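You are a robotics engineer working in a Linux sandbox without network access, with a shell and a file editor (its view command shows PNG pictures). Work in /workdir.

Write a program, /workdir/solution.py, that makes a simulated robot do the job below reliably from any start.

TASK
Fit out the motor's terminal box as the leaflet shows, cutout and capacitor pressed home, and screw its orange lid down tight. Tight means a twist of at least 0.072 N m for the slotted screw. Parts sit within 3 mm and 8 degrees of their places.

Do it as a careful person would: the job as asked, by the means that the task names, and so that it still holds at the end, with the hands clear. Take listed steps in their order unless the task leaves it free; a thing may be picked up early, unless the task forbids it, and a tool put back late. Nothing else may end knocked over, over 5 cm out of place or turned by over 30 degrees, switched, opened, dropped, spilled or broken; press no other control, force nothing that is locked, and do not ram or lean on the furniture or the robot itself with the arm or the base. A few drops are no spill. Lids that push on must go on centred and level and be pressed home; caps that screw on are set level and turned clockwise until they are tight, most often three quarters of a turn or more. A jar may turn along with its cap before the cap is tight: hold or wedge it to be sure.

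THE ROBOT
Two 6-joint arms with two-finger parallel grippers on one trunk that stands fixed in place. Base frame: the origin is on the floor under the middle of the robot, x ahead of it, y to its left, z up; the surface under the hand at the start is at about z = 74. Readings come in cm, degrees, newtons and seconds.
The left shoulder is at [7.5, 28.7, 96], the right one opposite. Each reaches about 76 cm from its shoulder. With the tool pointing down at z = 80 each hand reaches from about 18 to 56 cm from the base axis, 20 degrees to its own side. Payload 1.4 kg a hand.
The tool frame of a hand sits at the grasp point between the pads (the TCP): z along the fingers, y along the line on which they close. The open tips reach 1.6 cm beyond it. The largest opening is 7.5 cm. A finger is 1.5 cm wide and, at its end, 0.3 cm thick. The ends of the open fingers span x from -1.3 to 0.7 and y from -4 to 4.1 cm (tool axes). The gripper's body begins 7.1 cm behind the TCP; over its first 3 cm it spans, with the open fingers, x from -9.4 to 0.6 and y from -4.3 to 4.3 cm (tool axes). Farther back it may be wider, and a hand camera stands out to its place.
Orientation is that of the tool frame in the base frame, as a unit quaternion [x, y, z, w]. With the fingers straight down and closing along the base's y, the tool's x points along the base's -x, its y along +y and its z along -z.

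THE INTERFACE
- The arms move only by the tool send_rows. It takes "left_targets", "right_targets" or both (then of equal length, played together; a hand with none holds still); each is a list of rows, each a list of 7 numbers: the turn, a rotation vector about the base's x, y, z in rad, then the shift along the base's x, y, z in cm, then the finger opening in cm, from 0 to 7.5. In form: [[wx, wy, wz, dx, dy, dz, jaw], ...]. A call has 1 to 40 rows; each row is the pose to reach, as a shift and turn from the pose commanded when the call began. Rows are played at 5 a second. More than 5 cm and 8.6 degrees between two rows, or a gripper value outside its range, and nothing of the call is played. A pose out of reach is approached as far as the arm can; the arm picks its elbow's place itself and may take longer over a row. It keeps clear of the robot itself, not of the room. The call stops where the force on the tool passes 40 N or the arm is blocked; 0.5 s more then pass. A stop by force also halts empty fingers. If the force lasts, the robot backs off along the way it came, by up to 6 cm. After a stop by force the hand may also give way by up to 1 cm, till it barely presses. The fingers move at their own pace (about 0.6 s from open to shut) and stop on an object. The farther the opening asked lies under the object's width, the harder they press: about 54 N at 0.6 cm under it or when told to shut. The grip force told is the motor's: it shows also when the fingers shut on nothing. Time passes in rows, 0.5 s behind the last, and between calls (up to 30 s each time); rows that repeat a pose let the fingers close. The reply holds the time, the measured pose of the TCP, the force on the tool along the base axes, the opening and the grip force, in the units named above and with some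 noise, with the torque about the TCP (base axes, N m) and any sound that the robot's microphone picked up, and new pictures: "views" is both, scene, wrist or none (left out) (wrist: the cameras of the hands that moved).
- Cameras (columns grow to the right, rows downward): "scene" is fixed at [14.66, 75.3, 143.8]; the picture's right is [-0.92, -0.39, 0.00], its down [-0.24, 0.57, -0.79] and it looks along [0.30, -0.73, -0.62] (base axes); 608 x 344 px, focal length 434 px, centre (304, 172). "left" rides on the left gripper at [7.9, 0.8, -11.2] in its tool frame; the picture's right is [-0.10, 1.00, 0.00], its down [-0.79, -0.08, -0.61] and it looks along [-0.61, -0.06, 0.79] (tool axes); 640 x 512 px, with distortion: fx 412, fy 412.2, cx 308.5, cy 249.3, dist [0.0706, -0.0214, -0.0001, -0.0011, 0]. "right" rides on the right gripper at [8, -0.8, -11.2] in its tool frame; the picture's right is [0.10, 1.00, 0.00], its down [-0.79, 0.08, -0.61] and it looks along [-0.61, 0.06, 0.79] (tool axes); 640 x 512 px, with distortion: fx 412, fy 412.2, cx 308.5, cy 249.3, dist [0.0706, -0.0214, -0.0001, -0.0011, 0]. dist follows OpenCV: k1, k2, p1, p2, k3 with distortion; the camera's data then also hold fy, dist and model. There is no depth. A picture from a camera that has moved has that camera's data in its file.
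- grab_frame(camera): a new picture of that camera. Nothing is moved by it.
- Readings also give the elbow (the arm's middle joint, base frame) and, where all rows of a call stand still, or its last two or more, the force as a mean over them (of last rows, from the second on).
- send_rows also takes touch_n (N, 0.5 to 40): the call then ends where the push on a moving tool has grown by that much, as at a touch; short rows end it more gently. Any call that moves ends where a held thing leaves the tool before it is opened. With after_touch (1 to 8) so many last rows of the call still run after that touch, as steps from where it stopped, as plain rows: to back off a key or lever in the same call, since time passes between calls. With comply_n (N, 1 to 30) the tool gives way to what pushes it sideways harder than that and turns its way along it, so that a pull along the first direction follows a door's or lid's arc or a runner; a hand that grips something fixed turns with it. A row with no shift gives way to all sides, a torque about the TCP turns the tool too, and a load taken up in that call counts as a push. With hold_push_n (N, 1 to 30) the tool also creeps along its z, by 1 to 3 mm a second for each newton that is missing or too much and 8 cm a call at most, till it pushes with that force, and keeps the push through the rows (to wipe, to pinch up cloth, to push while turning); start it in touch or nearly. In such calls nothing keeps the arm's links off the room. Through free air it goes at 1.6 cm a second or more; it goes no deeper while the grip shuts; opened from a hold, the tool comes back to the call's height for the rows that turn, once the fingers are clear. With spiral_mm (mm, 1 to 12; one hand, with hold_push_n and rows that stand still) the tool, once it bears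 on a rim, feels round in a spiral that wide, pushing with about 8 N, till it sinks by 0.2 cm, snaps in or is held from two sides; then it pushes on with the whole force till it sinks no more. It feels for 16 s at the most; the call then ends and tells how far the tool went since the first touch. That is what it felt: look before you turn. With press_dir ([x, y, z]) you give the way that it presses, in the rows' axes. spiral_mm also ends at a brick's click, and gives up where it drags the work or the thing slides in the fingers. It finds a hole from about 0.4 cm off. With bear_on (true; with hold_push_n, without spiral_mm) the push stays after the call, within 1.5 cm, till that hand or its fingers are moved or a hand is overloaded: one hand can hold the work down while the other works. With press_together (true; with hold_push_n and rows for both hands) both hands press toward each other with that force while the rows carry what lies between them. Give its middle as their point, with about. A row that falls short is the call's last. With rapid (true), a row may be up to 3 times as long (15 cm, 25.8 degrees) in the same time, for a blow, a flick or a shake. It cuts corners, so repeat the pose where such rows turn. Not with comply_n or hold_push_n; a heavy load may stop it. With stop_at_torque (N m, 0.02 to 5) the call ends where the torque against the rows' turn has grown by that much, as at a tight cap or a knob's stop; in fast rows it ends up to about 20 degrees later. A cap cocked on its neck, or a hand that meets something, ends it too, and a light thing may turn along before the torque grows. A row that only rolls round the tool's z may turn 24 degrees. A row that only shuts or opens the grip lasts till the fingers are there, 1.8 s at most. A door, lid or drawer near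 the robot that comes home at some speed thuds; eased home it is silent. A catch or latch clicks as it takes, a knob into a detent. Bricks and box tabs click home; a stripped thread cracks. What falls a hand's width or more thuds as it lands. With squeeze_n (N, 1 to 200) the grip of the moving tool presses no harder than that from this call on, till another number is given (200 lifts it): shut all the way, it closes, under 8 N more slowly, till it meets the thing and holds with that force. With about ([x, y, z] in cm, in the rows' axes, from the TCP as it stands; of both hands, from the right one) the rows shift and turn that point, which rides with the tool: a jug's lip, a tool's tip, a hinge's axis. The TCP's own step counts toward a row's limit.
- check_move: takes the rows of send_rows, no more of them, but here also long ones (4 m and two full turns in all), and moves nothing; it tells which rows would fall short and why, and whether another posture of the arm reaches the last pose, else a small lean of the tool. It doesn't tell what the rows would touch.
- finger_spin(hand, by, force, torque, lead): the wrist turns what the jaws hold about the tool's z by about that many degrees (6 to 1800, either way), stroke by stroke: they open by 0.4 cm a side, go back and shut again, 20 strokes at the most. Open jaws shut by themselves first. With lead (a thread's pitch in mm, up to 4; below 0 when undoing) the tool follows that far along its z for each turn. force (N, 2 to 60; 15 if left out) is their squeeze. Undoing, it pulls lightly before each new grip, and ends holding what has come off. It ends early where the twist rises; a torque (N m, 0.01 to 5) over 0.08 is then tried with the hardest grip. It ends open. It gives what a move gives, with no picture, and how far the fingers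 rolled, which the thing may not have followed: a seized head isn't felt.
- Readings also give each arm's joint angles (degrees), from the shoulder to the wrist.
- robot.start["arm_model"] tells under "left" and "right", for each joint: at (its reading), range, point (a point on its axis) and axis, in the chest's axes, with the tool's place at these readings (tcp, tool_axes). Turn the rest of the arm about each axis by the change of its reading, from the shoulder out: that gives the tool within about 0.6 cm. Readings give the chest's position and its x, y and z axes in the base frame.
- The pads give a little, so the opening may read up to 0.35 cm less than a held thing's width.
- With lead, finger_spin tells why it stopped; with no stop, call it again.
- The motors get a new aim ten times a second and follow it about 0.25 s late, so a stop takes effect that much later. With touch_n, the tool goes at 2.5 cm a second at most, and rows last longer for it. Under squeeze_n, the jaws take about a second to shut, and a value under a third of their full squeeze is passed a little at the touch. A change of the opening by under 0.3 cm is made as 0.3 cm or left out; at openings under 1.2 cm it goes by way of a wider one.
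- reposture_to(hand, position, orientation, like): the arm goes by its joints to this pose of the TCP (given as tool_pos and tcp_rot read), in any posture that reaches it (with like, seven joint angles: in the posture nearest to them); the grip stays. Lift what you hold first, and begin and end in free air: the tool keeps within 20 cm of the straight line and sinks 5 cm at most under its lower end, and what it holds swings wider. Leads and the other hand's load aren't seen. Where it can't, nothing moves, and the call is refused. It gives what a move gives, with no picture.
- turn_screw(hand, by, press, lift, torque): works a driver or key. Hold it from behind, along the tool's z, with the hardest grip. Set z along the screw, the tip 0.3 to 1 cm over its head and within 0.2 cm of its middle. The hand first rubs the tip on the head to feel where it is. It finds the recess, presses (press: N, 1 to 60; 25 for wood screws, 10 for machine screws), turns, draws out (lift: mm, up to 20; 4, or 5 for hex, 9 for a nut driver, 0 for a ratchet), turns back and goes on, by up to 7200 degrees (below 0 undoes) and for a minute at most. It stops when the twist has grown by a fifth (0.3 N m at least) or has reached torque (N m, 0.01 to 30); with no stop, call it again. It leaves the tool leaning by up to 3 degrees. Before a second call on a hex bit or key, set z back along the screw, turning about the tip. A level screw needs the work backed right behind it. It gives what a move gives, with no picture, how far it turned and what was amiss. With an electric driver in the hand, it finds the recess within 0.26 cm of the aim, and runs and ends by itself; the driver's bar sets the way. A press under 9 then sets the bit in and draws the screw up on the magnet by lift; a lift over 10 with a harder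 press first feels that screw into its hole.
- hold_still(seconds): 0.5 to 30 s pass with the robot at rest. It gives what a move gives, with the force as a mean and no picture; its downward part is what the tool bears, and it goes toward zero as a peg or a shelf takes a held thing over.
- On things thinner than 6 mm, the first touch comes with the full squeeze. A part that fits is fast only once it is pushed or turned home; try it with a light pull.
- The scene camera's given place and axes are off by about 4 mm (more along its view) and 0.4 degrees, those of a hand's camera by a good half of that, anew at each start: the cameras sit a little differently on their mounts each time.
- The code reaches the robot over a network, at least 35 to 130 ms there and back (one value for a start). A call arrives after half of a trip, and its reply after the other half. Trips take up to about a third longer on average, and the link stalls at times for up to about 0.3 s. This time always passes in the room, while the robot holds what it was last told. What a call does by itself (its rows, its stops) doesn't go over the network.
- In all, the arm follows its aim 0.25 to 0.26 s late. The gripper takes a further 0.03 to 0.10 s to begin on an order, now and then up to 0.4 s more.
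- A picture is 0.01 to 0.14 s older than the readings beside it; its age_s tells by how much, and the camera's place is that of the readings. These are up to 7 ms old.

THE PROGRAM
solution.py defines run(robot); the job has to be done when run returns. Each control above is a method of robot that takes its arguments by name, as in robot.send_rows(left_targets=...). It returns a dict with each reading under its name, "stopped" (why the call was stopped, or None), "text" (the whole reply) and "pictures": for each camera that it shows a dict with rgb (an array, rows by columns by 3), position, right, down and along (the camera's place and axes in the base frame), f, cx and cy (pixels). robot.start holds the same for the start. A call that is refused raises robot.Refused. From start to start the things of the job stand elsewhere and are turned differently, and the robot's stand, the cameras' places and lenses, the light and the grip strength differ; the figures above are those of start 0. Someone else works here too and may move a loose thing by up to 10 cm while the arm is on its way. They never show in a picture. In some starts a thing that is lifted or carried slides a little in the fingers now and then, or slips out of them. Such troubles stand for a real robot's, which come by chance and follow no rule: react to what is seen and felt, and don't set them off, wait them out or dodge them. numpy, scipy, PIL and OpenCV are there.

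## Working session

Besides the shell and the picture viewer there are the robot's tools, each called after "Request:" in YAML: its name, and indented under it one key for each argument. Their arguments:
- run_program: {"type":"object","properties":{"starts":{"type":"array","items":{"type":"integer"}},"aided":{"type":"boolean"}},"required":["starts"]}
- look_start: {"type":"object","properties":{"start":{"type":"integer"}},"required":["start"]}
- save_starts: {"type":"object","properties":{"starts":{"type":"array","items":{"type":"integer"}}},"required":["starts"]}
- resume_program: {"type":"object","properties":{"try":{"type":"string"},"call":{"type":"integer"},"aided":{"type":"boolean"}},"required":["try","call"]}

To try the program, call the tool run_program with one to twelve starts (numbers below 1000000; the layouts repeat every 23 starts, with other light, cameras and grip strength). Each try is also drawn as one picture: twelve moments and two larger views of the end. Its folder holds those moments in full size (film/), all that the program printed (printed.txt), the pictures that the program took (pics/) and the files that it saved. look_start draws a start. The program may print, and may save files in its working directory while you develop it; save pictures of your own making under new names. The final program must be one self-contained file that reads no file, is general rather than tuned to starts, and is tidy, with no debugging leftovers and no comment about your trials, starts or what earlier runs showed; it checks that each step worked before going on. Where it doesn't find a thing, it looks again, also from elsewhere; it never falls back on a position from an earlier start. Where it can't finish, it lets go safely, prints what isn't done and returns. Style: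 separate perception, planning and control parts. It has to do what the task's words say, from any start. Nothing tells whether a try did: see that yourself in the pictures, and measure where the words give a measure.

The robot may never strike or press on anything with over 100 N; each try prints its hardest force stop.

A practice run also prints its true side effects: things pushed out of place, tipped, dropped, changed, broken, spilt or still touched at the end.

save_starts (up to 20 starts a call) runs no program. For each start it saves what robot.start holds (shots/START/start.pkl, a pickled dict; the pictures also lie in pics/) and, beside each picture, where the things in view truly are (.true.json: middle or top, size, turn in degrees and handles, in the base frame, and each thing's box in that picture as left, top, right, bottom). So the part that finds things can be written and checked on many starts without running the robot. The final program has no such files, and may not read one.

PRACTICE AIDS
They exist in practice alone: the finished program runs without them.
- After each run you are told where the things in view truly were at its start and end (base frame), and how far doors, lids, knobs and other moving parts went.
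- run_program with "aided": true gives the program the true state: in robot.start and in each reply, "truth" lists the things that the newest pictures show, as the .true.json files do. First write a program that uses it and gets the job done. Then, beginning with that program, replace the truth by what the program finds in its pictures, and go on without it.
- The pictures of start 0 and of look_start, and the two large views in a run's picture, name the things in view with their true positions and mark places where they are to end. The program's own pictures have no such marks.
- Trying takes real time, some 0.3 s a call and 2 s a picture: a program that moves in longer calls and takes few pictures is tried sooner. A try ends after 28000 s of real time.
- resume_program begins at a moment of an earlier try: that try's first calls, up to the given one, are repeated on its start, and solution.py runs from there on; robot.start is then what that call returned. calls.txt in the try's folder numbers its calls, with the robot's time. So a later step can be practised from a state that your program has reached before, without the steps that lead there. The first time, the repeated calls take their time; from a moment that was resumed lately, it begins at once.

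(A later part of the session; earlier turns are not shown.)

```bash
cd /workdir && for f in runs/08[56]_*/log.txt; do grep -B4 "TROUBLE the fingertips meet" $f | grep " aim " | sed 's/  */ /g; s/site //; s/part //' | cut -c1-120 | tail -8 | sed "s/^/${f:14:3}/"; done
```

```text
162 562 aim [0. 0.01 0.04] off [0.04 0.07 0.77] 0.99 0.96 [0.16 1.39] (4.3, 5.4, 0.5, 4, -102.0)
162 564 aim [0. 0.01 0.04] off [0.1 0.07 0.78] 0.99 0.93 [0.24 1.44] (4.4, 5.5, 0.5, 5, -102.0)
162 566 aim [0. 0.01 0.04] off [0.07 0.06 0.77] 0.97 0.92 [0.16 1.39] (4.4, 5.5, 0.5, 5, -102.0)
162 568 aim [0. 0.01 0.04] off [0.08 0.06 0.77] 0.99 0.96 [0.24 1.44] (4.4, 5.5, 0.5, 6, -102.0)
169 623 aim [-0.03 0.03 -0.04] off [ 0.03 -0.06 0.97] 1.00 0.97 [0.39 1.33] (-4.3, 5.6, 0.8, 1, -57.0)
169 625 aim [-0.04 0.05 -0.06] off [0.23 0.21 1.48] 1.00 0.90 [0.41 1.34] (-4.2, 5.8, 1.3, 0, -57.0)
169 627 aim [-0.04 0.05 -0.04] off [ 0.01 -0.03 0.98] 1.00 0.91 [0.39 1.33] (-4.3, 5.6, 0.8, 0, -57.0)
169 629 aim [-0.04 0.05 -0.04] off [ 0.06 -0.01 0.99] 1.00 0.88 [0.39 1.33] (-4.3, 5.6, 0.8, 1, -57.0)
169 697 aim [ 0.01 -0.02 0.08] off [-0.09 -0.02 1. ] 0.99 1.00 [0.21 1.19] (-4.3, 5.5, 0.4, 0, -165.0)
169 699 aim [ 0.01 -0.02 0.08] off [-0.09 -0.04 1. ] 0.99 0.89 [0.19 1.18] (-4.3, 5.5, 0.4, 0, -164.0)
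169 701 aim [ 0.01 -0.02 0.08] off [-0.08 -0.02 0.96] 0.99 0.93 [0.21 1.2 ] (-4.3, 5.5, 0.4, 0, -163.0)
169 703 aim [ 0.01 -0.02 0.08] off [-0.07 -0.02 0.96] 0.99 0.93 [0.21 1.2 ] (-4.3, 5.5, 0.4, 0, -163.0)
174 578 aim [ 0. 0. -0.02] off [0.15 0.09 1. ] 0.96 0.92 [-0.29 1.45] (4.4, 5.6, 0.9, 1, -135.0)
174 580 aim [ 0. 0. -0.02] off [ 0.09 -0.1 0.67] 0.95 0.97 [-0.28 1.46] (4.3, 5.5, 0.5, 2, -135.0)
174 582 aim [ 0. 0. -0.02] off [ 0.11 -0.1 0.67] 0.94 0.88 [-0.26 1.47] (4.3, 5.5, 0.5, 2, -135.0)
174 584 aim [ 0. 0. -0.02] off [ 0.13 -0.16 0.86] 0.91 0.94 [-0.41 1.38] (4.3, 5.5, 0.5, 1, -135.0)
176 446 aim [ 0. 0.01 -0.03] off [-0.03 -0.15 0.89] 0.96 0.93 [0.12 1.33] (4.3, -5.5, 0.4, 0, 16.0)
176 448 aim [ 0. 0.01 -0.03] off [-0.02 -0.17 0.92] 0.97 0.82 [0.11 1.33] (4.3, -5.5, 0.4, 0, 16.0)
176 450 aim [ 0. 0.01 -0.03] off [-0.05 -0.15 0.91] 0.96 0.87 [0.07 1.3 ] (4.3, -5.5, 0.4, 0, 17.0)
176 452 aim [ 0. 0.01 -0.03] off [-0.03 -0.15 0.91] 0.95 0.89 [0.07 1.3 ] (4.3, -5.5, 0.4, 0, 17.0)
179 339 aim [ 0.01 0.01 -0.01] off [0.07 0.03 1.08] 0.95 1.00 [0.16 1.43] (-4.3, -5.4, 0.8, 0, -26.0)
179 341 aim [ 0.01 0.01 -0.01] off [0.11 0.02 0.76] 0.95 0.96 [0.1 1.39] (-4.3, -5.5, 0.4, 0, -24.0)
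179 343 aim [ 0.01 0.01 -0.01] off [ 0.13 -0. 0.76] 0.94 0.96 [0.1 1.39] (-4.3, -5.5, 0.4, 0, -24.0)
179 345 aim [ 0.01 0.01 -0.01] off [0.14 0.01 0.78] 0.93 0.96 [0.1 1.39] (-4.3, -5.5, 0.4, 1, -24.0)
181 445 aim [ 0.01 0.01 -0.09] off [ 0.14 -0.08 0.83] 0.95 0.97 [0.17 1.43] (-4.2, -5.5, 0.8, 3, -75.0)
181 447 aim [ 0.01 0.01 -0.09] off [ 0.12 -0.05 0.7 ] 0.93 0.97 [0.17 1.43] (-4.2, -5.5, 0.7, 3, -75.0)
181 449 aim [ 0.01 0.01 -0.09] off [ 0.13 -0.05 0.7 ] 0.87 0.97 [0.17 1.43] (-4.2, -5.5, 0.7, 3, -75.0)
181 451 aim [ 0.01 0.01 -0.09] off [ 0.11 -0.04 0.72] 0.88 0.97 [0.17 1.43] (-4.2, -5.5, 0.7, 3, -75.0)
181 688 aim [ 0.05 -0.05 -0.07] off [-0.05 -0.03 1.17] 0.86 0.96 [-0.6 1.29] (4.2, 5.4, 0.7, 1, -127.0)
181 690 aim [ 0.05 -0.05 -0.07] off [ 0.03 -0. 0.93] 0.89 0.94 [-0.62 1.28] (4.3, 5.4, 0.5, 0, -124.0)
181 692 aim [ 0.05 -0.05 -0.07] off [ 0.06 -0.02 0.91] 0.90 0.94 [-0.62 1.28] (4.3, 5.4, 0.5, 0, -124.0)
181 694 aim [ 0.05 -0.05 -0.07] off [ 0.08 -0.04 0.91] 0.90 0.94 [-0.61 1.28] (4.3, 5.4, 0.5, 0, -124.0)
182 472 aim [ 0. 0.01 -0.05] off [0.04 0.02 0.88] 1.00 0.89 [0.14 1.35] (-4.4, 5.5, 0.7, 1, -55.0)
182 474 aim [ 0. 0.01 -0.05] off [0.11 0.07 0.77] 0.97 0.75 [0.17 1.37] (-4.3, 5.6, 0.6, 1, -55.0)
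182 476 aim [ 0. 0.01 -0.05] off [0.1 0.07 0.77] 0.97 0.83 [0.2 1.39] (-4.3, 5.5, 0.6, 1, -55.0)
182 478 aim [ 0. 0.01 -0.05] off [0.12 0.05 0.79] 0.98 0.77 [0.2 1.39] (-4.3, 5.5, 0.6, 1, -55.0)
184 482 aim [ 0. 0.01 -0.05] off [0.11 0.12 0.75] 0.99 0.97 [0.19 1.45] (-4.3, 5.6, 0.6, 1, -66.0)
184 484 aim [ 0. 0.01 -0.05] off [0.17 0.1 0.67] 0.93 0.97 [0.19 1.45] (-4.3, 5.6, 0.6, 0, -66.0)
184 486 aim [ 0. 0.01 -0.05] off [0.12 0.08 0.75] 0.99 0.97 [0.19 1.45] (-4.3, 5.6, 0.6, 0, -66.0)
184 488 aim [ 0. 0.01 -0.05] off [0.15 0.07 0.74] 0.99 0.97 [0.19 1.45] (-4.3, 5.5, 0.6, 1, -66.0)
```

```bash
cd /workdir && ls src dev tools && wc -l src/*.py && cat src/25_parts.py
```

```text
dev:
__pycache__
akin.py
bias.py
boxba.py
boxobs.py
caldbg.py
calls.py
chain.py
cmdtrack.py
edge.py
errfit.py
errfit2.py
ex.py
exp.py
exp1.py
exp10.py
exp11.py
exp12.py
exp13.py
exp14.py
exp15.py
exp16.py
exp17.py
exp18.py
exp19.py
exp2.py
exp20.py
exp21.py
exp22.py
exp23.py
exp24.py
exp25.py
exp26.py
exp27.py
exp3.py
exp30.py
exp4.py
exp5.py
exp6.py
exp7.py
exp8.py
exp9.py
findtest.py
fingerfit.py
fitbox.py
fric.py
full.py
g5.py
hard.py
hard2.py
harness.py
heldset.py
kin.py
leaf.py
leaf2.py
lib.py
lidba.py
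measure.py
mounts.py
part.py
partba.py
pics.py
plantest.py
plat.py
refresh.py
resurvey.py
run1.py
s6.py
sag.py
sag2.py
sag3.py
scr1.py
scr2.py
scr3.py
scr4.py
scr5.py
scr6.py
scr7.py
short.py
showmap.py
spyshow.py
stress.py
sv.py
t1.py
t10.py
t11.py
t12.py
t13.py
t14.py
t15.py
t16.py
t17.py
t18.py
t19.py
t2.py
t20.py
t21.py
t22.py
t23.py
t24.py
t25.py
t26.py
t27.py
t28.py
t29.py
t3.py
t30.py
t31.py
t32.py
t33.py
t34.py
t35.py
t36.py
t37.py
t4.py
t40.py
t41.py
t42.py
t43.py
t44.py
t45.py
t46.py
t47.py
t48.py
t49.py
t5.py
t50.py
t6.py
t7.py
t8.py
t9.py
tracer.py
upto.py
vis0.py
why.py
why2.py

src:
00_header.txt
10_geometry.py
20_shapes.py
25_parts.py
30_vision.py
35_finding.py
37_bench.py
40_planning.py
50_control.py
60_job.py
70_fitting.py
80_steps.py

tools:
__pycache__
build.py
ins.py
lg.sh
mode.sh
pickstats.py
plot.py
relstats.py
relstats2.py
screwstats.py
sheet.py
snaps.py
sub.py
tightstats.py
zerr.py
   197 src/10_geometry.py
   198 src/20_shapes.py
   110 src/25_parts.py
   228 src/30_vision.py
   124 src/35_finding.py
   443 src/37_bench.py
   717 src/40_planning.py
   184 src/50_control.py
   273 src/60_job.py
   563 src/70_fitting.py
   220 src/80_steps.py
  3257 total


# ======================================================================================
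# The parts: how they rest, how they are held and where they belong in the box's frame.
# ======================================================================================

FLAT_RESTS = [np.eye(3), ry(90), rx(90), rx(180)]


class Part:
    """A hold is (closing axis, width, points of the part that may lie between the pads); a mark is
    (point, normal, colour); areas bound the part's size in a picture, in square cm. For each of its rests,
    the detours list those in which it may be set down to be gripped anew."""

    def __init__(self, name, shape, areas, marks, rests, holds, pads, seat, turns=(0, 180), feet=0.0, detours=None):
        self.name, self.shape, self.areas, self.marks, self.holds, self.pads = name, shape, areas, marks, holds, pads
        self.detours = detours or [range(rest + 1) for rest in range(len(rests))]
        self.rests = [frame(r, (0, 0, TABLE_Z + feet - (shape.points @ r[2]).min())) for r in rests]
        self.seats = [frame(rz(turn), seat) for turn in turns]
        self.low, self.high = shape.points.min(0), shape.points.max(0)
        self.radius = np.linalg.norm(self.high - self.low) / 2

    def resting(self, rest, place, yaw):
        return frame(rz(yaw), (place[0], place[1], 0)) @ self.rests[rest]

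    def yaw_range(self, rest):
        """After how many degrees about the vertical the resting part looks the same."""
        return 360 // len(self.seats) if abs(self.rests[rest][2, 2]) > 0.9 else 360


def face_marks(half, top, others, places):
    """Marks on the six faces of a brick; those along its y have several."""
    marks = [(side * half[1] * Y, side * Y, others) for side in (-1, 1)]
    for normal, colour in ((Z, top), (-Z, others), (X, others), (-X, others)):
        marks += [(normal * half + y * Y, normal, colour) for y in places]
    return marks


def cutout_marks():
    pins = [((0, y, -1.08) + 0.17 * normal, normal, "brass") for y in (-0.5, 0.5) for normal in (X, -X, Y, -Y, -Z)]
    return face_marks((0.8, 1.0, 0.65), "white", "black", (-0.4, 0, 0.4)) + pins


def capacitor_marks():
    marks = [(1.5 * ry(turn) @ Z + y * Y, ry(turn) @ Z, "white") for turn in (-60, 0, 60) for y in (-2, 2)]
    for side, colour in ((-1, "black"), (1, "white")):
        marks += [((x, 2.9 * side, z), side * Y, colour) for x in (-0.15, 0.15) for z in (-0.6, -0.3, 0)]
    return marks


SMALL_PADS = [(-0.15, 0.75), (0.0, 1.05), (0.1, 1.3)]
BLOCK = Part("terminal block", block_shape(), (3, 14), face_marks((0.8, 1.9, 0.75), "brass", "white", (-1.5, 0, 1.5)),
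             FLAT_RESTS, [(Y, 3.8, [(0, 0, 0)]), (X, 1.6, [(0, 0, 0)]), (Z, 1.5, [(0, 0, 0)])],
             SMALL_PADS, PEGS + (0, 0, 0.75))
CUTOUT = Part("thermal cutout", cutout_shape(), (1.6, 8), cutout_marks(),
              FLAT_RESTS + [ry(37)], [(Y, 2.0, [0.1 * Z, -0.2 * Z]), (X, 1.6, [0.1 * Z, -0.2 * Z])],
              SMALL_PADS, SOCKET + (0, 0, 0.65), detours=[(0, 4), (1, 4), (0, 2), (1, 3, 4), (4,)])
CAPACITOR = Part("capacitor", capacitor_shape(), (7, 30), capacitor_marks(),
                 [np.eye(3)], [(ry(roll) @ X, 2.9, [0 * Y, -0.4 * Y, 0.4 * Y]) for roll in (0, -12, 12, -24, 24, -36, 36)],
                 [(-0.25, 0.85), (-0.2, 1.05)], CLIPS + (0, 0.24, 1.48), turns=(0,), feet=-0.08)
GROMMET = Part("grommet", grommet_shape(), (1.6, 8), face_marks((0.71, 0.7, 0.94), "black", "black", (-0.3, 0, 0.3)),
               FLAT_RESTS, [(Y, 1.4, [(0, 0, 0.1)]), (X, 2.1, [(0, 0, 0.1)])],
               SMALL_PADS, (0, BOX_WALL / 2 - BOX_Y, -0.96))
LID = Part("lid", lid_shape(), (35, 260), [],
           [np.eye(3)], [(X, 2 * HOOD_X, [(0, y, 1.9) for y in (0, -1.5, 1.5)])],
           [(-0.3, 0.5), (0.0, 1.0)], (0, 0, 0), feet=LID_LIP)
SCREW = Part("screw", screw_shape(), (0.25, 3.7), [],
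             [ry(79.5), rx(180)], [(Y, 0.88, [HEAD_HEIGHT / 2 * Z]), (ry(10.5) @ Z, 1.8, [-0.56 * Z])],
             [(-0.1, 1.25), (0.15, 1.25)], (0, 0, 0), turns=range(0, 360, 10), detours=[(0,), (0,)])
FITTINGS = (BLOCK, CUTOUT, CAPACITOR, GROMMET)
PARTS = FITTINGS + (LID, SCREW)


@functools.lru_cache(maxsize=None)
def closed_box(slip, side=0, end=0):
    """The lid, which sits this far along the box's y, with one long wall and one end wall under it: -1, 1 or none."""
    solids, edges = list(LID.shape.solids), [LID.shape.edges]
    if side:
        solids += [cuboid(*sorted(side * (BOX_X - depth) for depth in (0, 0.1)), -BOX_Y, BOX_Y, -BOX_HEIGHT, 0) - slip * Y]
        edges += [line((side * BOX_X, -BOX_Y, 0), (side * BOX_X, BOX_Y, 0), 0.3)]
        edges += [label_edges(0.2) - np.r_[slip * Y, 0, 0, 0]] if side < 0 else []
    if end:
        solids += [cuboid(-BOX_X, BOX_X, *sorted(end * (BOX_Y - depth) for depth in (0, 0.1)), -BOX_HEIGHT, 0) - slip * Y]
        edges += [line((-BOX_X, end * BOX_Y, 0), (BOX_X, end * BOX_Y, 0), 0.3)]
    return Shape(solids, edges, 0.3)


class Seating:
    """How a part goes in. By heights above its seat: where it is stopped (each with the least and the greatest
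    miss that ends there), below which it is surely in, down to where a trial is commanded, from where it is
    lowered, and down to where the fingers have room. Then the push that it gets while held (N), whether it has to
    snap home, and how exactly it has to be set along the box's y, where nothing guides it."""

    def __init__(self, ledges, inside, trial, above, release=0.0, push=3.0, snaps=False, slack=np.inf):
        self.ledges, self.inside, self.trial, self.above, self.release = ledges, inside, trial, above, release
        self.push, self.snaps, self.slack = push, snaps, slack


ANY_MISS = (0.075, np.inf)
SCREW_LEDGES = {SHANK_LENGTH: (0.19, np.inf), SHANK_LENGTH - LID_PLATE: (0.1, 0.25)}
SEATINGS = {
    BLOCK: Seating({1.1: ANY_MISS}, 0.5, 0.45, 3.2, push=6),
    CUTOUT: Seating({0.6: ANY_MISS}, 0.33, -0.05, 3.1, push=18, snaps=True),
    CAPACITOR: Seating({1.6: ANY_MISS}, 1.2, 0.75, 3.0, release=0.8, push=0, snaps=True, slack=0.1),
    GROMMET: Seating({1.9: ANY_MISS, 1.6: ANY_MISS}, 1.25, 0.95, 3.0, push=9),
    LID: Seating({LID_LIP: ANY_MISS}, 0.2, -0.3, 3.0, slack=0.06),
    SCREW: Seating(SCREW_LEDGES, 0.84, 0.6, 3.0, release=0.7, push=0),
}
LID_PLAY, SCREW_STANDS, SCREW_SEATED, THREAD_PITCH = 0.12, 0.56, 0.05, 0.08
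SCREW_TURN = 360 * (SCREW_STANDS - SCREW_SEATED) / THREAD_PITCH
```

```bash
cd /workdir && cat src/70_fitting.py
```

```text
class Load:
    """A part in a hand: its grip is its pose in the tool's frame."""

    def __init__(self, hand, part, grip, width):
        self.hand, self.part, self.grip, self.width = hand, part, grip, width

    def felt(self):
        return -0.36 < self.hand.opening - self.width < 0.25

    def like(self, grip):
        return angle_between(self.grip, grip) < 5 and np.linalg.norm((self.grip - grip)[:3, 3]) < 0.3

    def easiest(self, stations, space, nearer=0.0):
        """The station at which the part is best let go as it is held now, with the fingers allowed nearer to things."""
        eased = [Station(s.pose, s.spare, s.rise, s.touch - nearer, s.delicate) for s in stations]
        return easiest_stop(eased, space, self.grip, self.width)

    def check(self, view, screens=(), least=2.0):
        """Makes sure that the part is still held; returns whether it has moved by more than least pixels."""
        fit = fit_held(view, self.part, self.grip, screens)
        if not self.felt() or fit.share < 0.45:
            raise Trouble(f"the {self.part.name} is not in the fingers as it should be")
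        before = view.tool @ self.grip
        ends = np.array([self.part.low, self.part.high])
        moved = np.abs(view.project(ends, fit.pose) - view.project(ends, before)).max() > least
        if moved:
            self.grip = inverse(view.tool) @ fit.pose
        return moved


class Site:
    """The box, or the lid once it is on, as one arm's camera last saw it, with the parts that are in it."""

    def __init__(self, cell, hand):
        self.cell, self.hand, self.pose = cell, hand, cell.box
        self.shape = LID.shape if any(part is LID for part, _ in cell.placed) else BOX
        self.parts = [(part.shape, seat) for part, seat in cell.placed if self.shape is BOX or part is SCREW]

    def screens(self):
        return [(shape, self.pose @ seat) for shape, seat in self.parts + [(self.shape, np.eye(4))]]

    def sight(self, held=()):
        """Takes a picture and fits the site's pose to it; held lists shapes and their grips."""
        return self.fit_to(self.hand.look(), held)

    def fit_to(self, view, held=(), wide=False):
        screens = self.screens()[:-1] + [(shape, view.tool @ grip) for shape, grip in held]
        known, tilt = self.pose, 0.7
        if self.shape is not BOX:
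            known, tilt = frame(rz(heading(known[:3, 0])), known[:3, 3]), 0.5
            self.shape = closed_box(self.cell.lid_slip, *walls_in_view(view, known))
        self.fit = track_box(view, self.shape, known, belief((tilt, tilt, 0.7), 0.5), screens, wide)
        if self.fit.share < 0.45 or self.fit.count < 25:
            self.cell.astray = True
            raise Trouble("the box does not look as expected")
        self.pose = self.fit.pose
        if self.fit.share > 0.8 and self.fit.count > 90:
            self.cell.follow_box(self.pose)
        return view


class Approach:
    """A held part on its way to a seat. Offsets are those of its lowest point, in the site's axes."""

    flicker, spread = 2.0, 1.0

    def __init__(self, load, site, station, space, rng):
        self.load, self.hand, self.site, self.station, self.space, self.rng = load, load.hand, site, station, space, rng
        self.seating, self.doubt, self.first_grip = SEATINGS[load.part], None, load.grip
        self.seat = shift(z=-self.seating.release) @ inverse(site.pose) @ station.pose

    def tool(self, offset):
        return self.site.pose @ shift(*offset) @ self.seat @ inverse(self.load.grip)

    def offset(self):
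        foot = [self.load.part.low * Z]
        return (apply(inverse(self.site.pose) @ self.hand.pose @ self.load.grip, foot) - apply(self.seat, foot))[0]

    def sight(self):
        view = self.site.sight([(self.load.part.shape, self.load.grip)])
        if self.load.check(view, self.site.screens(), self.flicker if self.doubt else 2.0) or self.doubt is None:
            sight = unit((view.tool @ self.load.grip - view.pose)[:3, 3]) @ self.site.pose[:3, :3]
            self.doubt = Doubt(sight, self.spread, self.rng)
            if not (self.load.like(self.first_grip) or self.load.easiest([self.station], self.space, 0.3)):
                raise Trouble(f"the {self.load.part.name} has slid too far in the fingers")

    def first_aim(self):
        return np.zeros(3)

    def is_inside(self, aim):
        return (self.offset() - aim)[2] < self.seating.inside

    def work_in(self, command, height):
        """Pushes straight down on a part that is only part of the way in, and rocks it a little."""
        if height < self.seating.inside:
            return
        for newtons in (3, 6):
            here = self.offset()
            for sway in (0.25 * X, -0.25 * X, 0.25 * Y, -0.25 * Y, 0 * Z):
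                self.hand.bear(self.tool(here + sway - 0.3 * Z), (self.site.pose @ self.seat)[:3, 3], newtons, 1)
            if self.offset()[2] < self.seating.inside - 0.25:
                break
        self.sight()

    def find_way_in(self, tries=30):
        """Touches down lightly till the part sinks past the height at which a miss is stopped, correcting the
        command each time by a share of the miss that the camera saw. Returns the command for the seat."""
        seating, entry, doubt = self.seating, max(self.seating.ledges), None
        self.hand.reach(self.tool((0, 0, entry + 0.7)), 0.3)
        self.sight()
        for count in range(tries):
            if doubt is not self.doubt:
                aim = self.first_aim()
                doubt, command, since = self.doubt, self.tool(aim), count
            command[2, 3] = self.tool(aim)[2, 3]
            self.hand.dip(command, *((entry + 0.7, seating.trial) if count > since else (entry + 1, entry + 0.5)))
            self.sight()
            if (self.offset() - aim)[2] < entry - 0.2 and np.linalg.norm(self.offset()[:2]) < 0.5:
                self.work_in(command, (self.offset() - aim)[2])
            last, miss, inside = aim, self.offset() - aim, self.is_inside(aim)
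            aside = np.linalg.norm(miss[:2])
            if inside and aside < 0.5 and abs(miss[1]) < seating.slack * (1 + count / 10):
                return command
            if not inside and count > since and doubt is self.doubt:
                if aside < 0.7:
                    self.doubt.stopped_at(self.offset(), seating.ledges)
                aim, miss = self.doubt.aim(self.rng), miss * min(1.0, 0.5 / aside)
            command[:3, 3] += self.site.pose[:3, :3] @ (aim - last - max(0.4, 1 / (1 + 0.4 * (count - since))) * miss)
            since += count == since < 3 and aside > 1.0
        raise Trouble(f"the {self.load.part.name} does not go in")

    def lower(self, command):
        """Lowers the part that has found its way in, and pushes on it."""
        if self.seating.push:
            heights = np.arange(self.seating.trial, -0.1, -0.3)
            self.hand.follow([self.hand.arm.solve(shift(z=z) @ command) for z in (*heights, -0.1)])
        for newtons in np.arange(3, self.seating.push + 1, 3):
            if not self.hand.snapped:
                self.hand.bear(shift(z=-0.1) @ command, (self.site.pose @ self.seat)[:3, 3], newtons)
        self.hand.ease()

    def go_in(self):
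        self.sight()
        self.lower(self.find_way_in())


class HeldTooDeep(Trouble):
    """A screw does not stand out far enough from the fingertips."""


class Threading(Approach):
    """A screw on its way through the lid into the box. The pictures don't tell its height well, so that is felt,
    and it is let go only when it stands in the thread."""

    flicker, spread, groundings, leeway = 4.0, 1.7, 0, 0.0

    def first_aim(self):
        """Touches the lid beside the hole; anew if the screw may have slid into that."""
        beside = 0.4 * np.sign(self.seat[:3, 3]) * (1, 1, 0)
        command = self.tool(beside)
        self.hand.dip(command, SHANK_LENGTH + 1, SHANK_LENGTH + 0.5)
        self.sight()
        for _ in range(3):
            command[:2, 3] -= self.site.pose[:2, :2] @ (self.offset() - beside)[:2]
            self.hand.dip(command, SHANK_LENGTH + 0.7, self.seating.trial - 0.1)
            self.sight()
            self.doubt.stopped_at(self.offset(), self.seating.ledges)
            if np.linalg.norm(self.offset()[:2]) > 0.33:
                break
        return self.doubt.aim(self.rng)

    def chances(self):
        """How likely it is that the screw is past the box's rim, and that it is down in the thread."""
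        levels = min(self.seating.ledges) - 0.08, SCREW_STANDS + 0.14 + self.leeway
        return [self.doubt.chance_below(self.offset()[2], level) for level in levels]

    def is_inside(self, aim):
        """Whether the screw is surely past the box's rim, or likely so with the fingertips down on the lid. It
        has to reach the thread, too: a screw that is let go above that may jump out."""
        past, down = self.chances()
        grounded = lowest_point(inverse(self.site.pose) @ self.hand.pose, self.hand.opening) < LID_PLATE + 0.1
        inside = past > (0.4 if grounded else 0.9)
        self.groundings += grounded and not inside
        if self.groundings > 2 or inside and down < 0.4:
            raise HeldTooDeep("the fingertips meet the lid before the screw is in")
        return inside

    def work_in(self, command, height):
        """Lowers the screw, and commands it farther down where the joints' friction holds the arm back."""
        for beyond in (0.0, 0.35, 0.7):
            self.hand.follow([self.hand.arm.solve(shift(z=z - beyond) @ command) for z in (0.35, 0.2, 0.0, 0.0)])
            self.sight()
            past, down = self.chances()
            if past < 0.3 or down > 0.8:
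                break


class Covering(Approach):
    """The lid on its way onto the box. It hides the box, which is therefore sighted from beside it."""

    def lookouts(self):
        """Offsets at which the box is in sight: on both sides of it where the arm can get there."""
        offsets = np.array([(x, 0, self.seating.above) for x in (-5.5, 5.5, -4, 4)])
        tools = np.array([self.tool(offset) for offset in offsets])
        cost = sum(self.space.work_cost(shift(z=z) @ tools, self.load.width) for z in (0, 1))
        if not np.isfinite(cost).any():
            raise Trouble("the box cannot be seen past the lid")
        return offsets[np.isfinite(cost)][:2]

    def aim_from(self, lookouts):
        poses = []
        for offset in lookouts:
            self.hand.reach(self.tool(offset + Z))
            self.hand.dip(self.tool(offset), 1, 0)
            self.sight()
            poses.append(self.site.pose)
        self.site.pose = poses[0] @ from_twist(twist(inverse(poses[0]) @ poses[-1]) / 2)
        self.hand.reach(self.tool(self.seating.above * Z))

    def hover(self):
        """The command that brings the lid right over the box, as it lies in the fingers after that."""
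        for _ in range(4):
            command = self.hand.land(self.tool(0 * Z), 1.7, 0.9)
            if not self.load.check(self.hand.look()):
                return command
        raise Trouble("the lid keeps sliding in the fingers")

    def set_on(self, command):
        """Lowers the lid till its lips are between the walls, and a little to one side if they land on these.
        Returns whether that worked."""
        asides, aim = itertools.cycle((0.1, -0.1, 0.2, -0.2, 0.0)), 0.0
        for count in range(11):
            self.hand.dip(command, 1.5, self.seating.trial)
            x, y, z = self.offset()
            inside = z < self.seating.inside + 0.006 * count
            if inside and abs(y) < self.seating.slack * (1 + count / 3):
                return True
            if not inside and count % 2 and self.load.check(self.hand.look(), least=4.0):
                break
            aim, gain = x if inside else next(asides) if abs(x - aim) < 0.06 else aim, max(0.7 - 0.1 * count, 0.4)
            command = shift(*self.site.pose[:3, :3] @ (0.7 * (aim - x), -gain * y, 0)) @ command
        self.hand.reach(shift(z=self.seating.above) @ self.hand.pose, 0.3)
        return False

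    def go_in(self):
        for _ in range(3):
            self.load.check(self.hand.look())
            self.aim_from(self.lookouts())
            if self.set_on(self.hover()):
                return
        raise Trouble("the lid does not go onto the box")


class Driver:
    """Turns one screw home with the fingertips, stroke by stroke."""

    def __init__(self, site, tools):
        self.site, self.hand, self.tools = site, site.hand, tools
        self.commands, self.sure, self.press = None, 0, STROKE_PRESS

    def miss(self):
        """How far the fingertips are from where a stroke begins."""
        return (apply(self.hand.pose, [TIP_Z * Z]) - apply(self.site.pose @ self.tools[0], [TIP_Z * Z]))[0]

    def take_hold(self):
        """Comes down around the head and shuts the fingers on it; the camera checks the first landings."""
        hand = self.hand
        for count in range(8):
            hand.dip(self.commands[0], STROKE_LIFT, -self.press)
            if self.sure < 2 or np.linalg.norm(self.miss()[:2]) > 0.15:
                self.site.sight()
                miss = self.miss()
                self.commands[:, :2, 3] -= (0.8 if count == self.sure == 0 else 0.5) * miss[:2]
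                self.commands[:, 2, 3] = (self.site.pose @ self.tools)[:, 2, 3]
                self.sure = self.sure + 1 if np.linalg.norm(miss[:2]) < 0.12 else 0
                if np.linalg.norm(miss[:2]) > 0.2:
                    continue
                if miss[2] > 0.25 and self.press < 0.6:
                    self.press += 0.1
            hand.set_jaw(0)
            if 0.6 < hand.opening < 1.1:
                return
            self.sure = 0
            self.let_go(0)
        raise Trouble("a screw's head cannot be gripped")

    def let_go(self, step):
        """Opens the fingers at a step of the stroke. Shut ones rise first, lest they wedge between head and hood."""
        if self.hand.opening < 0.6:
            self.hand.follow([self.hand.arm.solve(shift(z=STROKE_LIFT) @ self.commands[step])] * 3)
        self.hand.set_jaw(STROKE_OPENING)

    def stroke(self):
        """One turn and the way back; returns the degrees turned and whether the twist ended the turn."""
        hand, tight = self.hand, False
        self.take_hold()
        postures = hand.arm.solve(shift(z=-self.press) @ self.commands)
        try:
            hand.follow([*postures[1:], postures[-1]], stop_at_torque=TIGHT_TORQUE)
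        except Stopped as stop:
            tight, self.sure = "torque" in str(stop), min(self.sure, 1)
        reached = int(np.argmin(np.linalg.norm(postures - hand.posture, axis=1)))
        turned, held = 5.0 * reached, hand.opening > 0.6
        self.let_go(reached)
        hand.follow(hand.arm.solve(shift(z=STROKE_LIFT) @ self.commands[[reached, *range(reached, -1, -1)]]))
        return turned * held, tight and held and turned < 45

    def tighten(self, degrees):
        """Strokes till the twist has stopped two of them in a row; False if these degrees don't lead to that."""
        self.site.sight()
        self.commands, stops = self.site.pose @ self.tools, 0
        while degrees > 0 and stops < 2:
            turned, tight = self.stroke()
            degrees, stops = degrees - max(turned, 30), stops + 1 if tight else 0
        return stops == 2


class Fitter(Workcell):
    """Takes the parts from the bench and puts them into their places."""

    def __init__(self, robot):
        super().__init__(robot)
        self.aimed, self.raked = None, []
        self.depths, self.manner, self.balks = collections.defaultdict(float), None, 0

    def grip_deeper(self, by):
        """Changes how far the fingertips go past a screw's head when they come as they did last time."""
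        self.depths[self.manner] = np.clip(self.depths[self.manner] + by, -0.3, 0.3)

    def touch_down(self, hand, thing, move):
        """Sets the open fingertips on the bench, which tells how far away that is, and then around a thing: the
        nearer to their lowest corner, the less they have to keep clear of the place that it goes to. If they land
        on something beside it, they are opened less."""
        lean = (thing.pose @ move.tool)[2, 0]
        self.manner = hand.name, lean > 0
        depth = 0.17 * (lean > 0) + (-0.05 if move.final else 0.19) + self.depths[self.manner]
        grasp = move.tool @ shift(x=2 * lean * depth)
        command, bench = thing.pose @ grasp, np.inf
        beyond = np.clip(2 * hand.arm.softness(command) - 0.3, 0.5, 1.2)
        for count in range(7):
            hand.dip(command, 1.5, -beyond - 0.2 * (count == 0))
            level = lowest_point(hand.pose, hand.opening)
            hovering, bench = level > bench + 0.12, min(level, bench + 0.12)
            thing.pose = pose = find_at_fingertips(hand.look(), thing, bench)
            miss = (pose @ grasp - hand.pose)[:2, 3]
            if level > PERCHED and hand.jaw > move.width + 1.0:
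                hand.set_jaw(hand.jaw - 0.35)
            elif hovering and beyond < 1.4:
                beyond += 0.3
            elif np.hypot(*miss @ rz(heading(hand.pose[:3, 1]))[:2, :2] * (0.45, 1)) < 0.1 + 0.025 * count:
                return
            command = frame((pose @ grasp)[:3, :3], (*(command[:2, 3] + miss / (1 + 0.3 * count)), (pose @ grasp)[2, 3]))
        raise Trouble(f"the fingers do not get around the {thing.part.name}")

    def pick(self, thing, move):
        hand, part = self.hands[move.hand], thing.part
        self.travel(hand, hand.arm.solve(shift(z=BENCH_RISE) @ thing.pose @ move.tool), move.opening)
        pose = find_again(mask_out(hand.look(), self.touching(thing)), thing)
        if pose is None:
            if thing.on_box():
                self.lose(thing)
            raise Trouble(f"the {part.name} is no longer where it was")
        thing.pose = pose
        hand.misses.append(pose @ move.tool)
        if part is SCREW:
            self.touch_down(hand, thing, move)
        else:
            hand.settle(shift(z=0.8) @ pose @ move.tool, (0.1, 0.1, 0.3), 3)
            hand.reach(pose @ move.tool, 0.3)
        self.load = self.pinch_askew(hand, thing, move) if move.askew else self.grip_squarely(hand, thing, move)
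        by_an_edge = part is SCREW and hand.opening < 0.735 and self.depths[self.manner] < 0.2
        if by_an_edge or not self.load.felt():
            if part is SCREW:
                self.grip_deeper(0.12)
            self.let_go(BENCH_RISE, BENCH_SPARE)
            raise Trouble(f"the fingers did not close on the {part.name} as they should")
        hand.misses.pop()
        self.loose = [t for t in self.loose if t is not thing and (t.part is not part or part is SCREW)]
        hand.reach(shift(z=BENCH_RISE) @ hand.pose)
        hand.rest()
        if not move.askew:
            self.load.check(hand.look(), least=0.0)

    def grip_squarely(self, hand, thing, move):
        grip = move.grip.copy()
        grip[[0, 2], 3] = (inverse(hand.pose) @ thing.pose)[[0, 2], 3]
        hand.set_jaw(0)
        return Load(hand, thing.part, grip, move.width)

    def pinch_askew(self, hand, thing, move):
        """Shuts the jaws while the tool sinks, so that the lower finger stays down."""
        posture = hand.arm.solve(shift(z=-move.sink - 0.3 * (thing.part is not LID)) @ hand.pose)
        hand.jaw = (hand.jaw + move.width) / 2
        hand.send([hand.command + posture - hand.posture], 0.2)
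        hand.set_jaw(0)
        return Load(hand, thing.part, move.grip, max(hand.opening, 0.7))

    def rake(self, thing, move):
        """Sets the fingertips down behind a part, or on its far edge, and draws it along the bench."""
        hand = self.hands[move.hand]
        self.travel(hand, hand.arm.solve(shift(z=RAKE_RISE) @ thing.pose @ move.tool), move.opening)
        seen = find_again(hand.look(), thing)
        start = (thing.pose if seen is None else frame(thing.pose[:3, :3], seen[:3, 3])) @ move.tool
        hand.settle(shift(z=0.7) @ start, (0.1, 0.1, 0.3), 3)
        hand.reach(shift(z=-0.5) @ start, 0.3)
        self.raked.append((thing.pose[:3, 3], unit(move.stroke)))
        thing.pose = shift(*move.stroke - 0.7 * unit(move.stroke)) @ thing.pose
        hand.reach(shift(*move.stroke - 0.5 * Z) @ start, 0.15)
        hand.reach(shift(*move.stroke + RAKE_RISE * Z) @ start, 0.3)
        hand.rest()

    def let_go(self, rise, spare):
        hand, width = self.load.hand, max(self.load.width, self.load.hand.opening)
        hand.set_jaw(width + spare)
        self.load = None
        hand.reach(shift(z=rise) @ hand.pose, 0.3)
        hand.rest()

    def free_stop(self):
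        """The station on the bench at which the held part is set down most easily."""
        load, space = self.load, self.space(self.load.hand)
        stops = bench_stops(load.part, {0} | set().union(*load.part.detours), space, self.clutter, self.box)
        tight = [Station(stop.pose, 0.5, stop.rise, -0.3) for stop in stops]
        for options in (stops, tight, [any_way_up(stop, load.part, load.grip, load.width) for stop in stops]):
            stop = load.easiest(options, space)
            if stop:
                return stop
        raise Missing(f"there is no room to set the {load.part.name} down")

    def put_down(self, station=None):
        """Sets the held part down on the bench: at this station if the part lies well in the fingers for that."""
        load, hand = self.load, self.load.hand
        for _ in range(3):
            station, grip = station or self.free_stop(), load.grip
            self.travel(hand, hand.arm.solve(shift(z=station.rise) @ station.pose @ inverse(grip)))
            if hand.opening < EMPTY:
                raise Trouble(f"the {load.part.name} has slipped out of the fingers")
            load.width = load.width if load.felt() else hand.opening
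            with contextlib.suppress(Trouble):
                load.check(hand.look())
            if load.like(grip) or load.easiest([station], self.space(hand), 0.4):
                break
            station = None
        else:
            raise Trouble(f"the {load.part.name} keeps sliding in the fingers")
        hand.reach(shift(z=-0.7) @ station.pose @ inverse(load.grip), 0.15)
        hand.ease()
        rest = int(np.argmax([rest[2, :3] @ station.pose[2, :3] for rest in load.part.rests]))
        self.loose.append(Thing(load.part, rest, hand.pose @ load.grip))
        self.aimed = None
        self.let_go(station.rise, station.spare)

    def insert(self, station):
        """Sets the held part into its seat and lets go. The site and the seat that it aims at are kept."""
        hand, kind = self.load.hand, {LID: Covering, SCREW: Threading}.get(self.load.part, Approach)
        approach = kind(self.load, Site(self, hand), station, self.space(hand), self.rng)
        self.travel(hand, hand.arm.solve(approach.tool(approach.seating.above * Z)))
        self.aimed = approach.site, approach.seat
        for either in self.hands.values():
            either.snapped = False
        try:
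            approach.leeway = 0.05 * self.balks
            approach.go_in()
        except HeldTooDeep:
            self.grip_deeper(-0.12)
            self.balks += 1
            raise
        self.balks = 0
        self.let_go(station.rise, station.spare)

    def poise(self, place, newtons, opening, yaws):
        """Brings the fingertips over a place in the box's frame. Returns the hand, the tool's pose with them at
        the place, and where that is."""
        plan = plan_press([self.space(hand) for hand in self.usable], self.box @ shift(*place), newtons, opening, yaws)
        if plan is None:
            raise Missing("the fingertips cannot get to it")
        hand, tool = self.hands[plan[0]], inverse(self.box) @ plan[1]
        site = Site(self, hand)
        self.travel(hand, hand.arm.solve(shift(z=3) @ self.box @ tool), opening)
        site.sight()
        hand.settle(shift(z=0.9) @ site.pose @ tool, (0.08, 0.08, 0.2), 3)
        return hand, site.pose @ tool, apply(site.pose, [place])[0]

    def centre_capacitor(self, seat):
        """Slides the capacitor along its clips by shutting the fingers lightly on its two ends."""
        hand, tool, _ = self.poise(seat[:3, 3] + 0.7 * Z, 0, FULL_OPENING, (0, 180))
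        hand.settle(tool, (0.15, 0.06, 0.15), 3)
        hand.set_jaw(2 * CAPACITOR.high[1] - 0.2, 5)
        hand.set_jaw(FULL_OPENING)
        hand.reach(shift(z=3) @ tool, 0.3)

    def press_home(self, part, seat):
        """Presses on a part's top with the fingertips, harder and harder till it is heard to snap."""
        opening, sunk = (1.4, 0.25) if part is CAPACITOR else (0.0, 0.0)
        yaws = [yaw for yaw in range(0, 360, 10) if not opening or abs(wrap(yaw - 90, 180)) <= 30]
        hand, tool, top = self.poise(seat[:3, 3] + (part.high - sunk) * Z, HARDEST_PRESS, opening, yaws)
        hand.reach(shift(z=-0.25) @ tool, 0.15)
        with contextlib.suppress(Stopped):
            hand.press(shift(z=-0.25) @ tool, top)
        hand.follow([hand.arm.solve(tool)], 0.5)
        hand.reach(shift(z=3) @ tool, 0.3)

    def goals(self, part, seats):
        """The stations at which a part is let go over these seats."""
        seating, (spare, touch) = SEATINGS[part], {LID: (1.2, 0.1), SCREW: (0.7, 0.0)}.get(part, (0.5, 0.1))
        rise = seating.above - seating.release
        return [Station(self.box @ shift(z=seating.release) @ seat, spare, rise, touch, part is SCREW) for seat in seats]

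    def plan(self, thing, goals):
        """The first move that brings a loose part towards one of the goals, or None."""
        part, spaces = thing.part, [self.space(hand, thing) for hand in self.usable]
        if part is SCREW and thing.rest:
            return plan_topple(thing, spaces, self.clutter, self.rng)
        stops = functools.partial(bench_stops, part, part.detours[thing.rest], spaces[0], self.clutter, self.box)
        moves = plan_moves(part, on_bench(part, thing.pose), goals, stops, spaces)
        move = moves[0] if moves else plan_fetch(thing, stops(), spaces, self.rng)
        drifts = [way for place, way in self.raked if np.linalg.norm(place - thing.pose[:3, 3]) < 6][-1:]
        return move if move and not move.doubtful() else plan_rake(thing, spaces, self.clutter, self.rng, drifts) or move

    def next_move(self, thing, goals):
        """Plans a move. Where there is no sure one, more looks clear the map, and then its margins are cut."""
        views, move = [], None
        for count, self.clutter.slack in enumerate((0.0, 0.0, 0.7, 1.5)):
            if count:
                views.append(self.look_at(thing.pose[:3, 3], 25, views))
                self.study(views[-1:])
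            move = self.plan(thing, goals) or move
            if move and not move.doubtful():
                break
        if move is None:
            raise Missing(f"the {thing.part.name} lies where it cannot be gripped")
        return move

    def target(self, move, goals):
        """The station that a move can end at, given how the part truly lies in the fingers; or None."""
        if self.load.like(move.grip):
            return move.target
        stations, nearer = (goals, 0.12) if move.final else ([move.target], 0.4)
        return self.load.easiest(stations, self.space(self.load.hand), nearer)

    def recover(self):
        """After trouble: lifts the hand clear and, if it still holds a part, sets that down on the bench."""
        for hand in self.out:
            with contextlib.suppress(Stopped):
                if not self.load and hand.jaw < hand.opening - 0.3:
                    hand.set_jaw(hand.opening + 0.8)
                if hand.opening < hand.jaw - 0.5 and hand.opening < 1.5:
                    hand.set_jaw(0)
                hand.lead = np.zeros(6)
                hand.reach(shift(z=np.clip(RIM_Z + 5 - hand.pose[2, 3], 0, 3)) @ hand.pose, 0.3)
                hand.rest()
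        if self.load and self.load.hand.opening >= EMPTY:
            self.put_down()
        elif self.load:
            self.lost.append(self.load.hand.pose[:3, 3])
            self.load = None
        views = []
        while self.astray and len(views) < 3:
            views.append(self.look_at(self.box[:3, 3], 26, views, steepest=35))
            with contextlib.suppress(Trouble):
                Site(self, self.hands[views[-1].hand]).fit_to(views[-1], wide=True)
```

```bash
cd /workdir && grep -n "class Doubt" -A60 src/40_planning.py; cat dev/short.py; cat tools/sub.py; cat tools/zerr.py
```

```text
690:class Doubt:
691-    """Guesses at how far a held part truly is from where the pictures put it, which is least sure along the line
692-    of sight. Each touch-down that is stopped makes some of them less likely."""
693-
694-    def __init__(self, sight, spread, rng, count=4000):
695-        along = 0.11 * rng.standard_t(3, (count, 1))
696-        self.errors = spread * (rng.normal(0, 0.04, (count, 3)) + np.where(np.abs(along) < 0.58, along, 0) * sight)
697-        self.weights = np.full(count, 1 / count)
698-
699-    def stopped_at(self, offset, ledges):
700-        truly = offset + self.errors
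701-        aside = np.linalg.norm(truly[:, :2], axis=1)
702-        chance = 0.004 + 0.08 * ((truly[:, 2] < max(ledges)) & (aside < 0.2))
703-        for height, (inner, outer) in ledges.items():
704-            over = (0.15 + ramp(aside - inner, -0.045, 0.045)) * (1 - ramp(aside - outer, 0, 0.1))
705-            chance += over * np.exp(-0.5 * ((truly[:, 2] - height) / 0.06) ** 2)
706-        self.weights *= chance
707-        self.weights /= self.weights.sum()
708-
709-    def chance_below(self, height, level):
710-        return self.weights @ (height + self.errors[:, 2] < level)
711-
712-    def aim(self, rng):
713-        """The seeming offset at which the part most likely is right over its seat."""
714-        tried = self.errors[rng.choice(len(self.errors), 150, p=self.weights)]
715-        near = np.exp(-np.sum((tried[:, None, :2] - self.errors[:, :2]) ** 2, 2) / (2 * 0.06**2)) * self.weights
716-        best = near[near.sum(1).argmax()]
717-        return -best @ self.errors / best.sum()
from full import *
_tighten=Driver.tighten
MEASURE=[1]
def measure(self):
    hand=self.hand; self.take_hold(); postures=hand.arm.solve(shift(z=-self.press)@self.commands); out=[]
    def state():
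        hand.rest(4); t=hand.reply[hand.name+'_wrist_torque'][2]; hand.look()
        p=apply(hand.pose,[TIP_Z*Z])[0]; s=sorted(S.spy.true('slotted'),key=lambda s:np.linalg.norm(np.array(s['centre'])-p))
        out.append((t,s and s[0]['yaw'],round(heading(hand.pose[:3,1]))))
    k=0
    try:
        state()
        for k in range(1,6):
            hand.follow([postures[k]]); state()
            if out[-1][0]>0.2: break
    except Stopped: pass
    say('twist',out); self.let_go(k); hand.follow(hand.arm.solve(shift(z=STROKE_LIFT)@self.commands[[k,k]]))
def few(self, degrees):
    if MEASURE and len(self.tools)>25:
        MEASURE.pop(); r=_tighten(self,degrees); measure(self); return r
    self.site.sight(); self.commands = self.site.pose @ self.tools
    for _ in range(3): self.stroke()
    return True
Driver.tighten=few
_hh=lib.head_height
lib.head_height=lambda *a:(_hh(*a),0.0)[1]
Spy.cap=2900
def sub(path,*pairs):
    s=open(path).read()
    for a,b in pairs:
        assert a in s,(path,a)
        s=s.replace(a,b)
    open(path,'w').write(s)
import re,sys,glob,numpy as np
base={'terminal block':-1.45,'thermal cutout':-1.05,'grommet':-1.0,'screw':-0.16,'capacitor':-0.4}
for p in sorted(glob.glob(f'/workdir/runs/{sys.argv[1]}_*/log.txt')):
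    out=[]
    for seg in open(p).read().split('\npicked ')[1:]:
        m=re.match(r'(.*?) (left|right) w\S+ lean (-?\d+)/(-?\d+)',seg)
        rows=re.findall(r'off \[(.*?)\] site.*?\] \((\S+), (\S+), (\S+),',seg)
        if m[1] in base and len(rows)>1:
            e=np.median([float(r[0].split()[2])-float(r[3])+base[m[1]] for r in rows])
            out.append(f'{m[1][-5:]}:{m[2][0]}{m[4]} {e:+.2f}({len(rows)})')
    print(p.split('/')[-2][-3:],' '.join(out))
```

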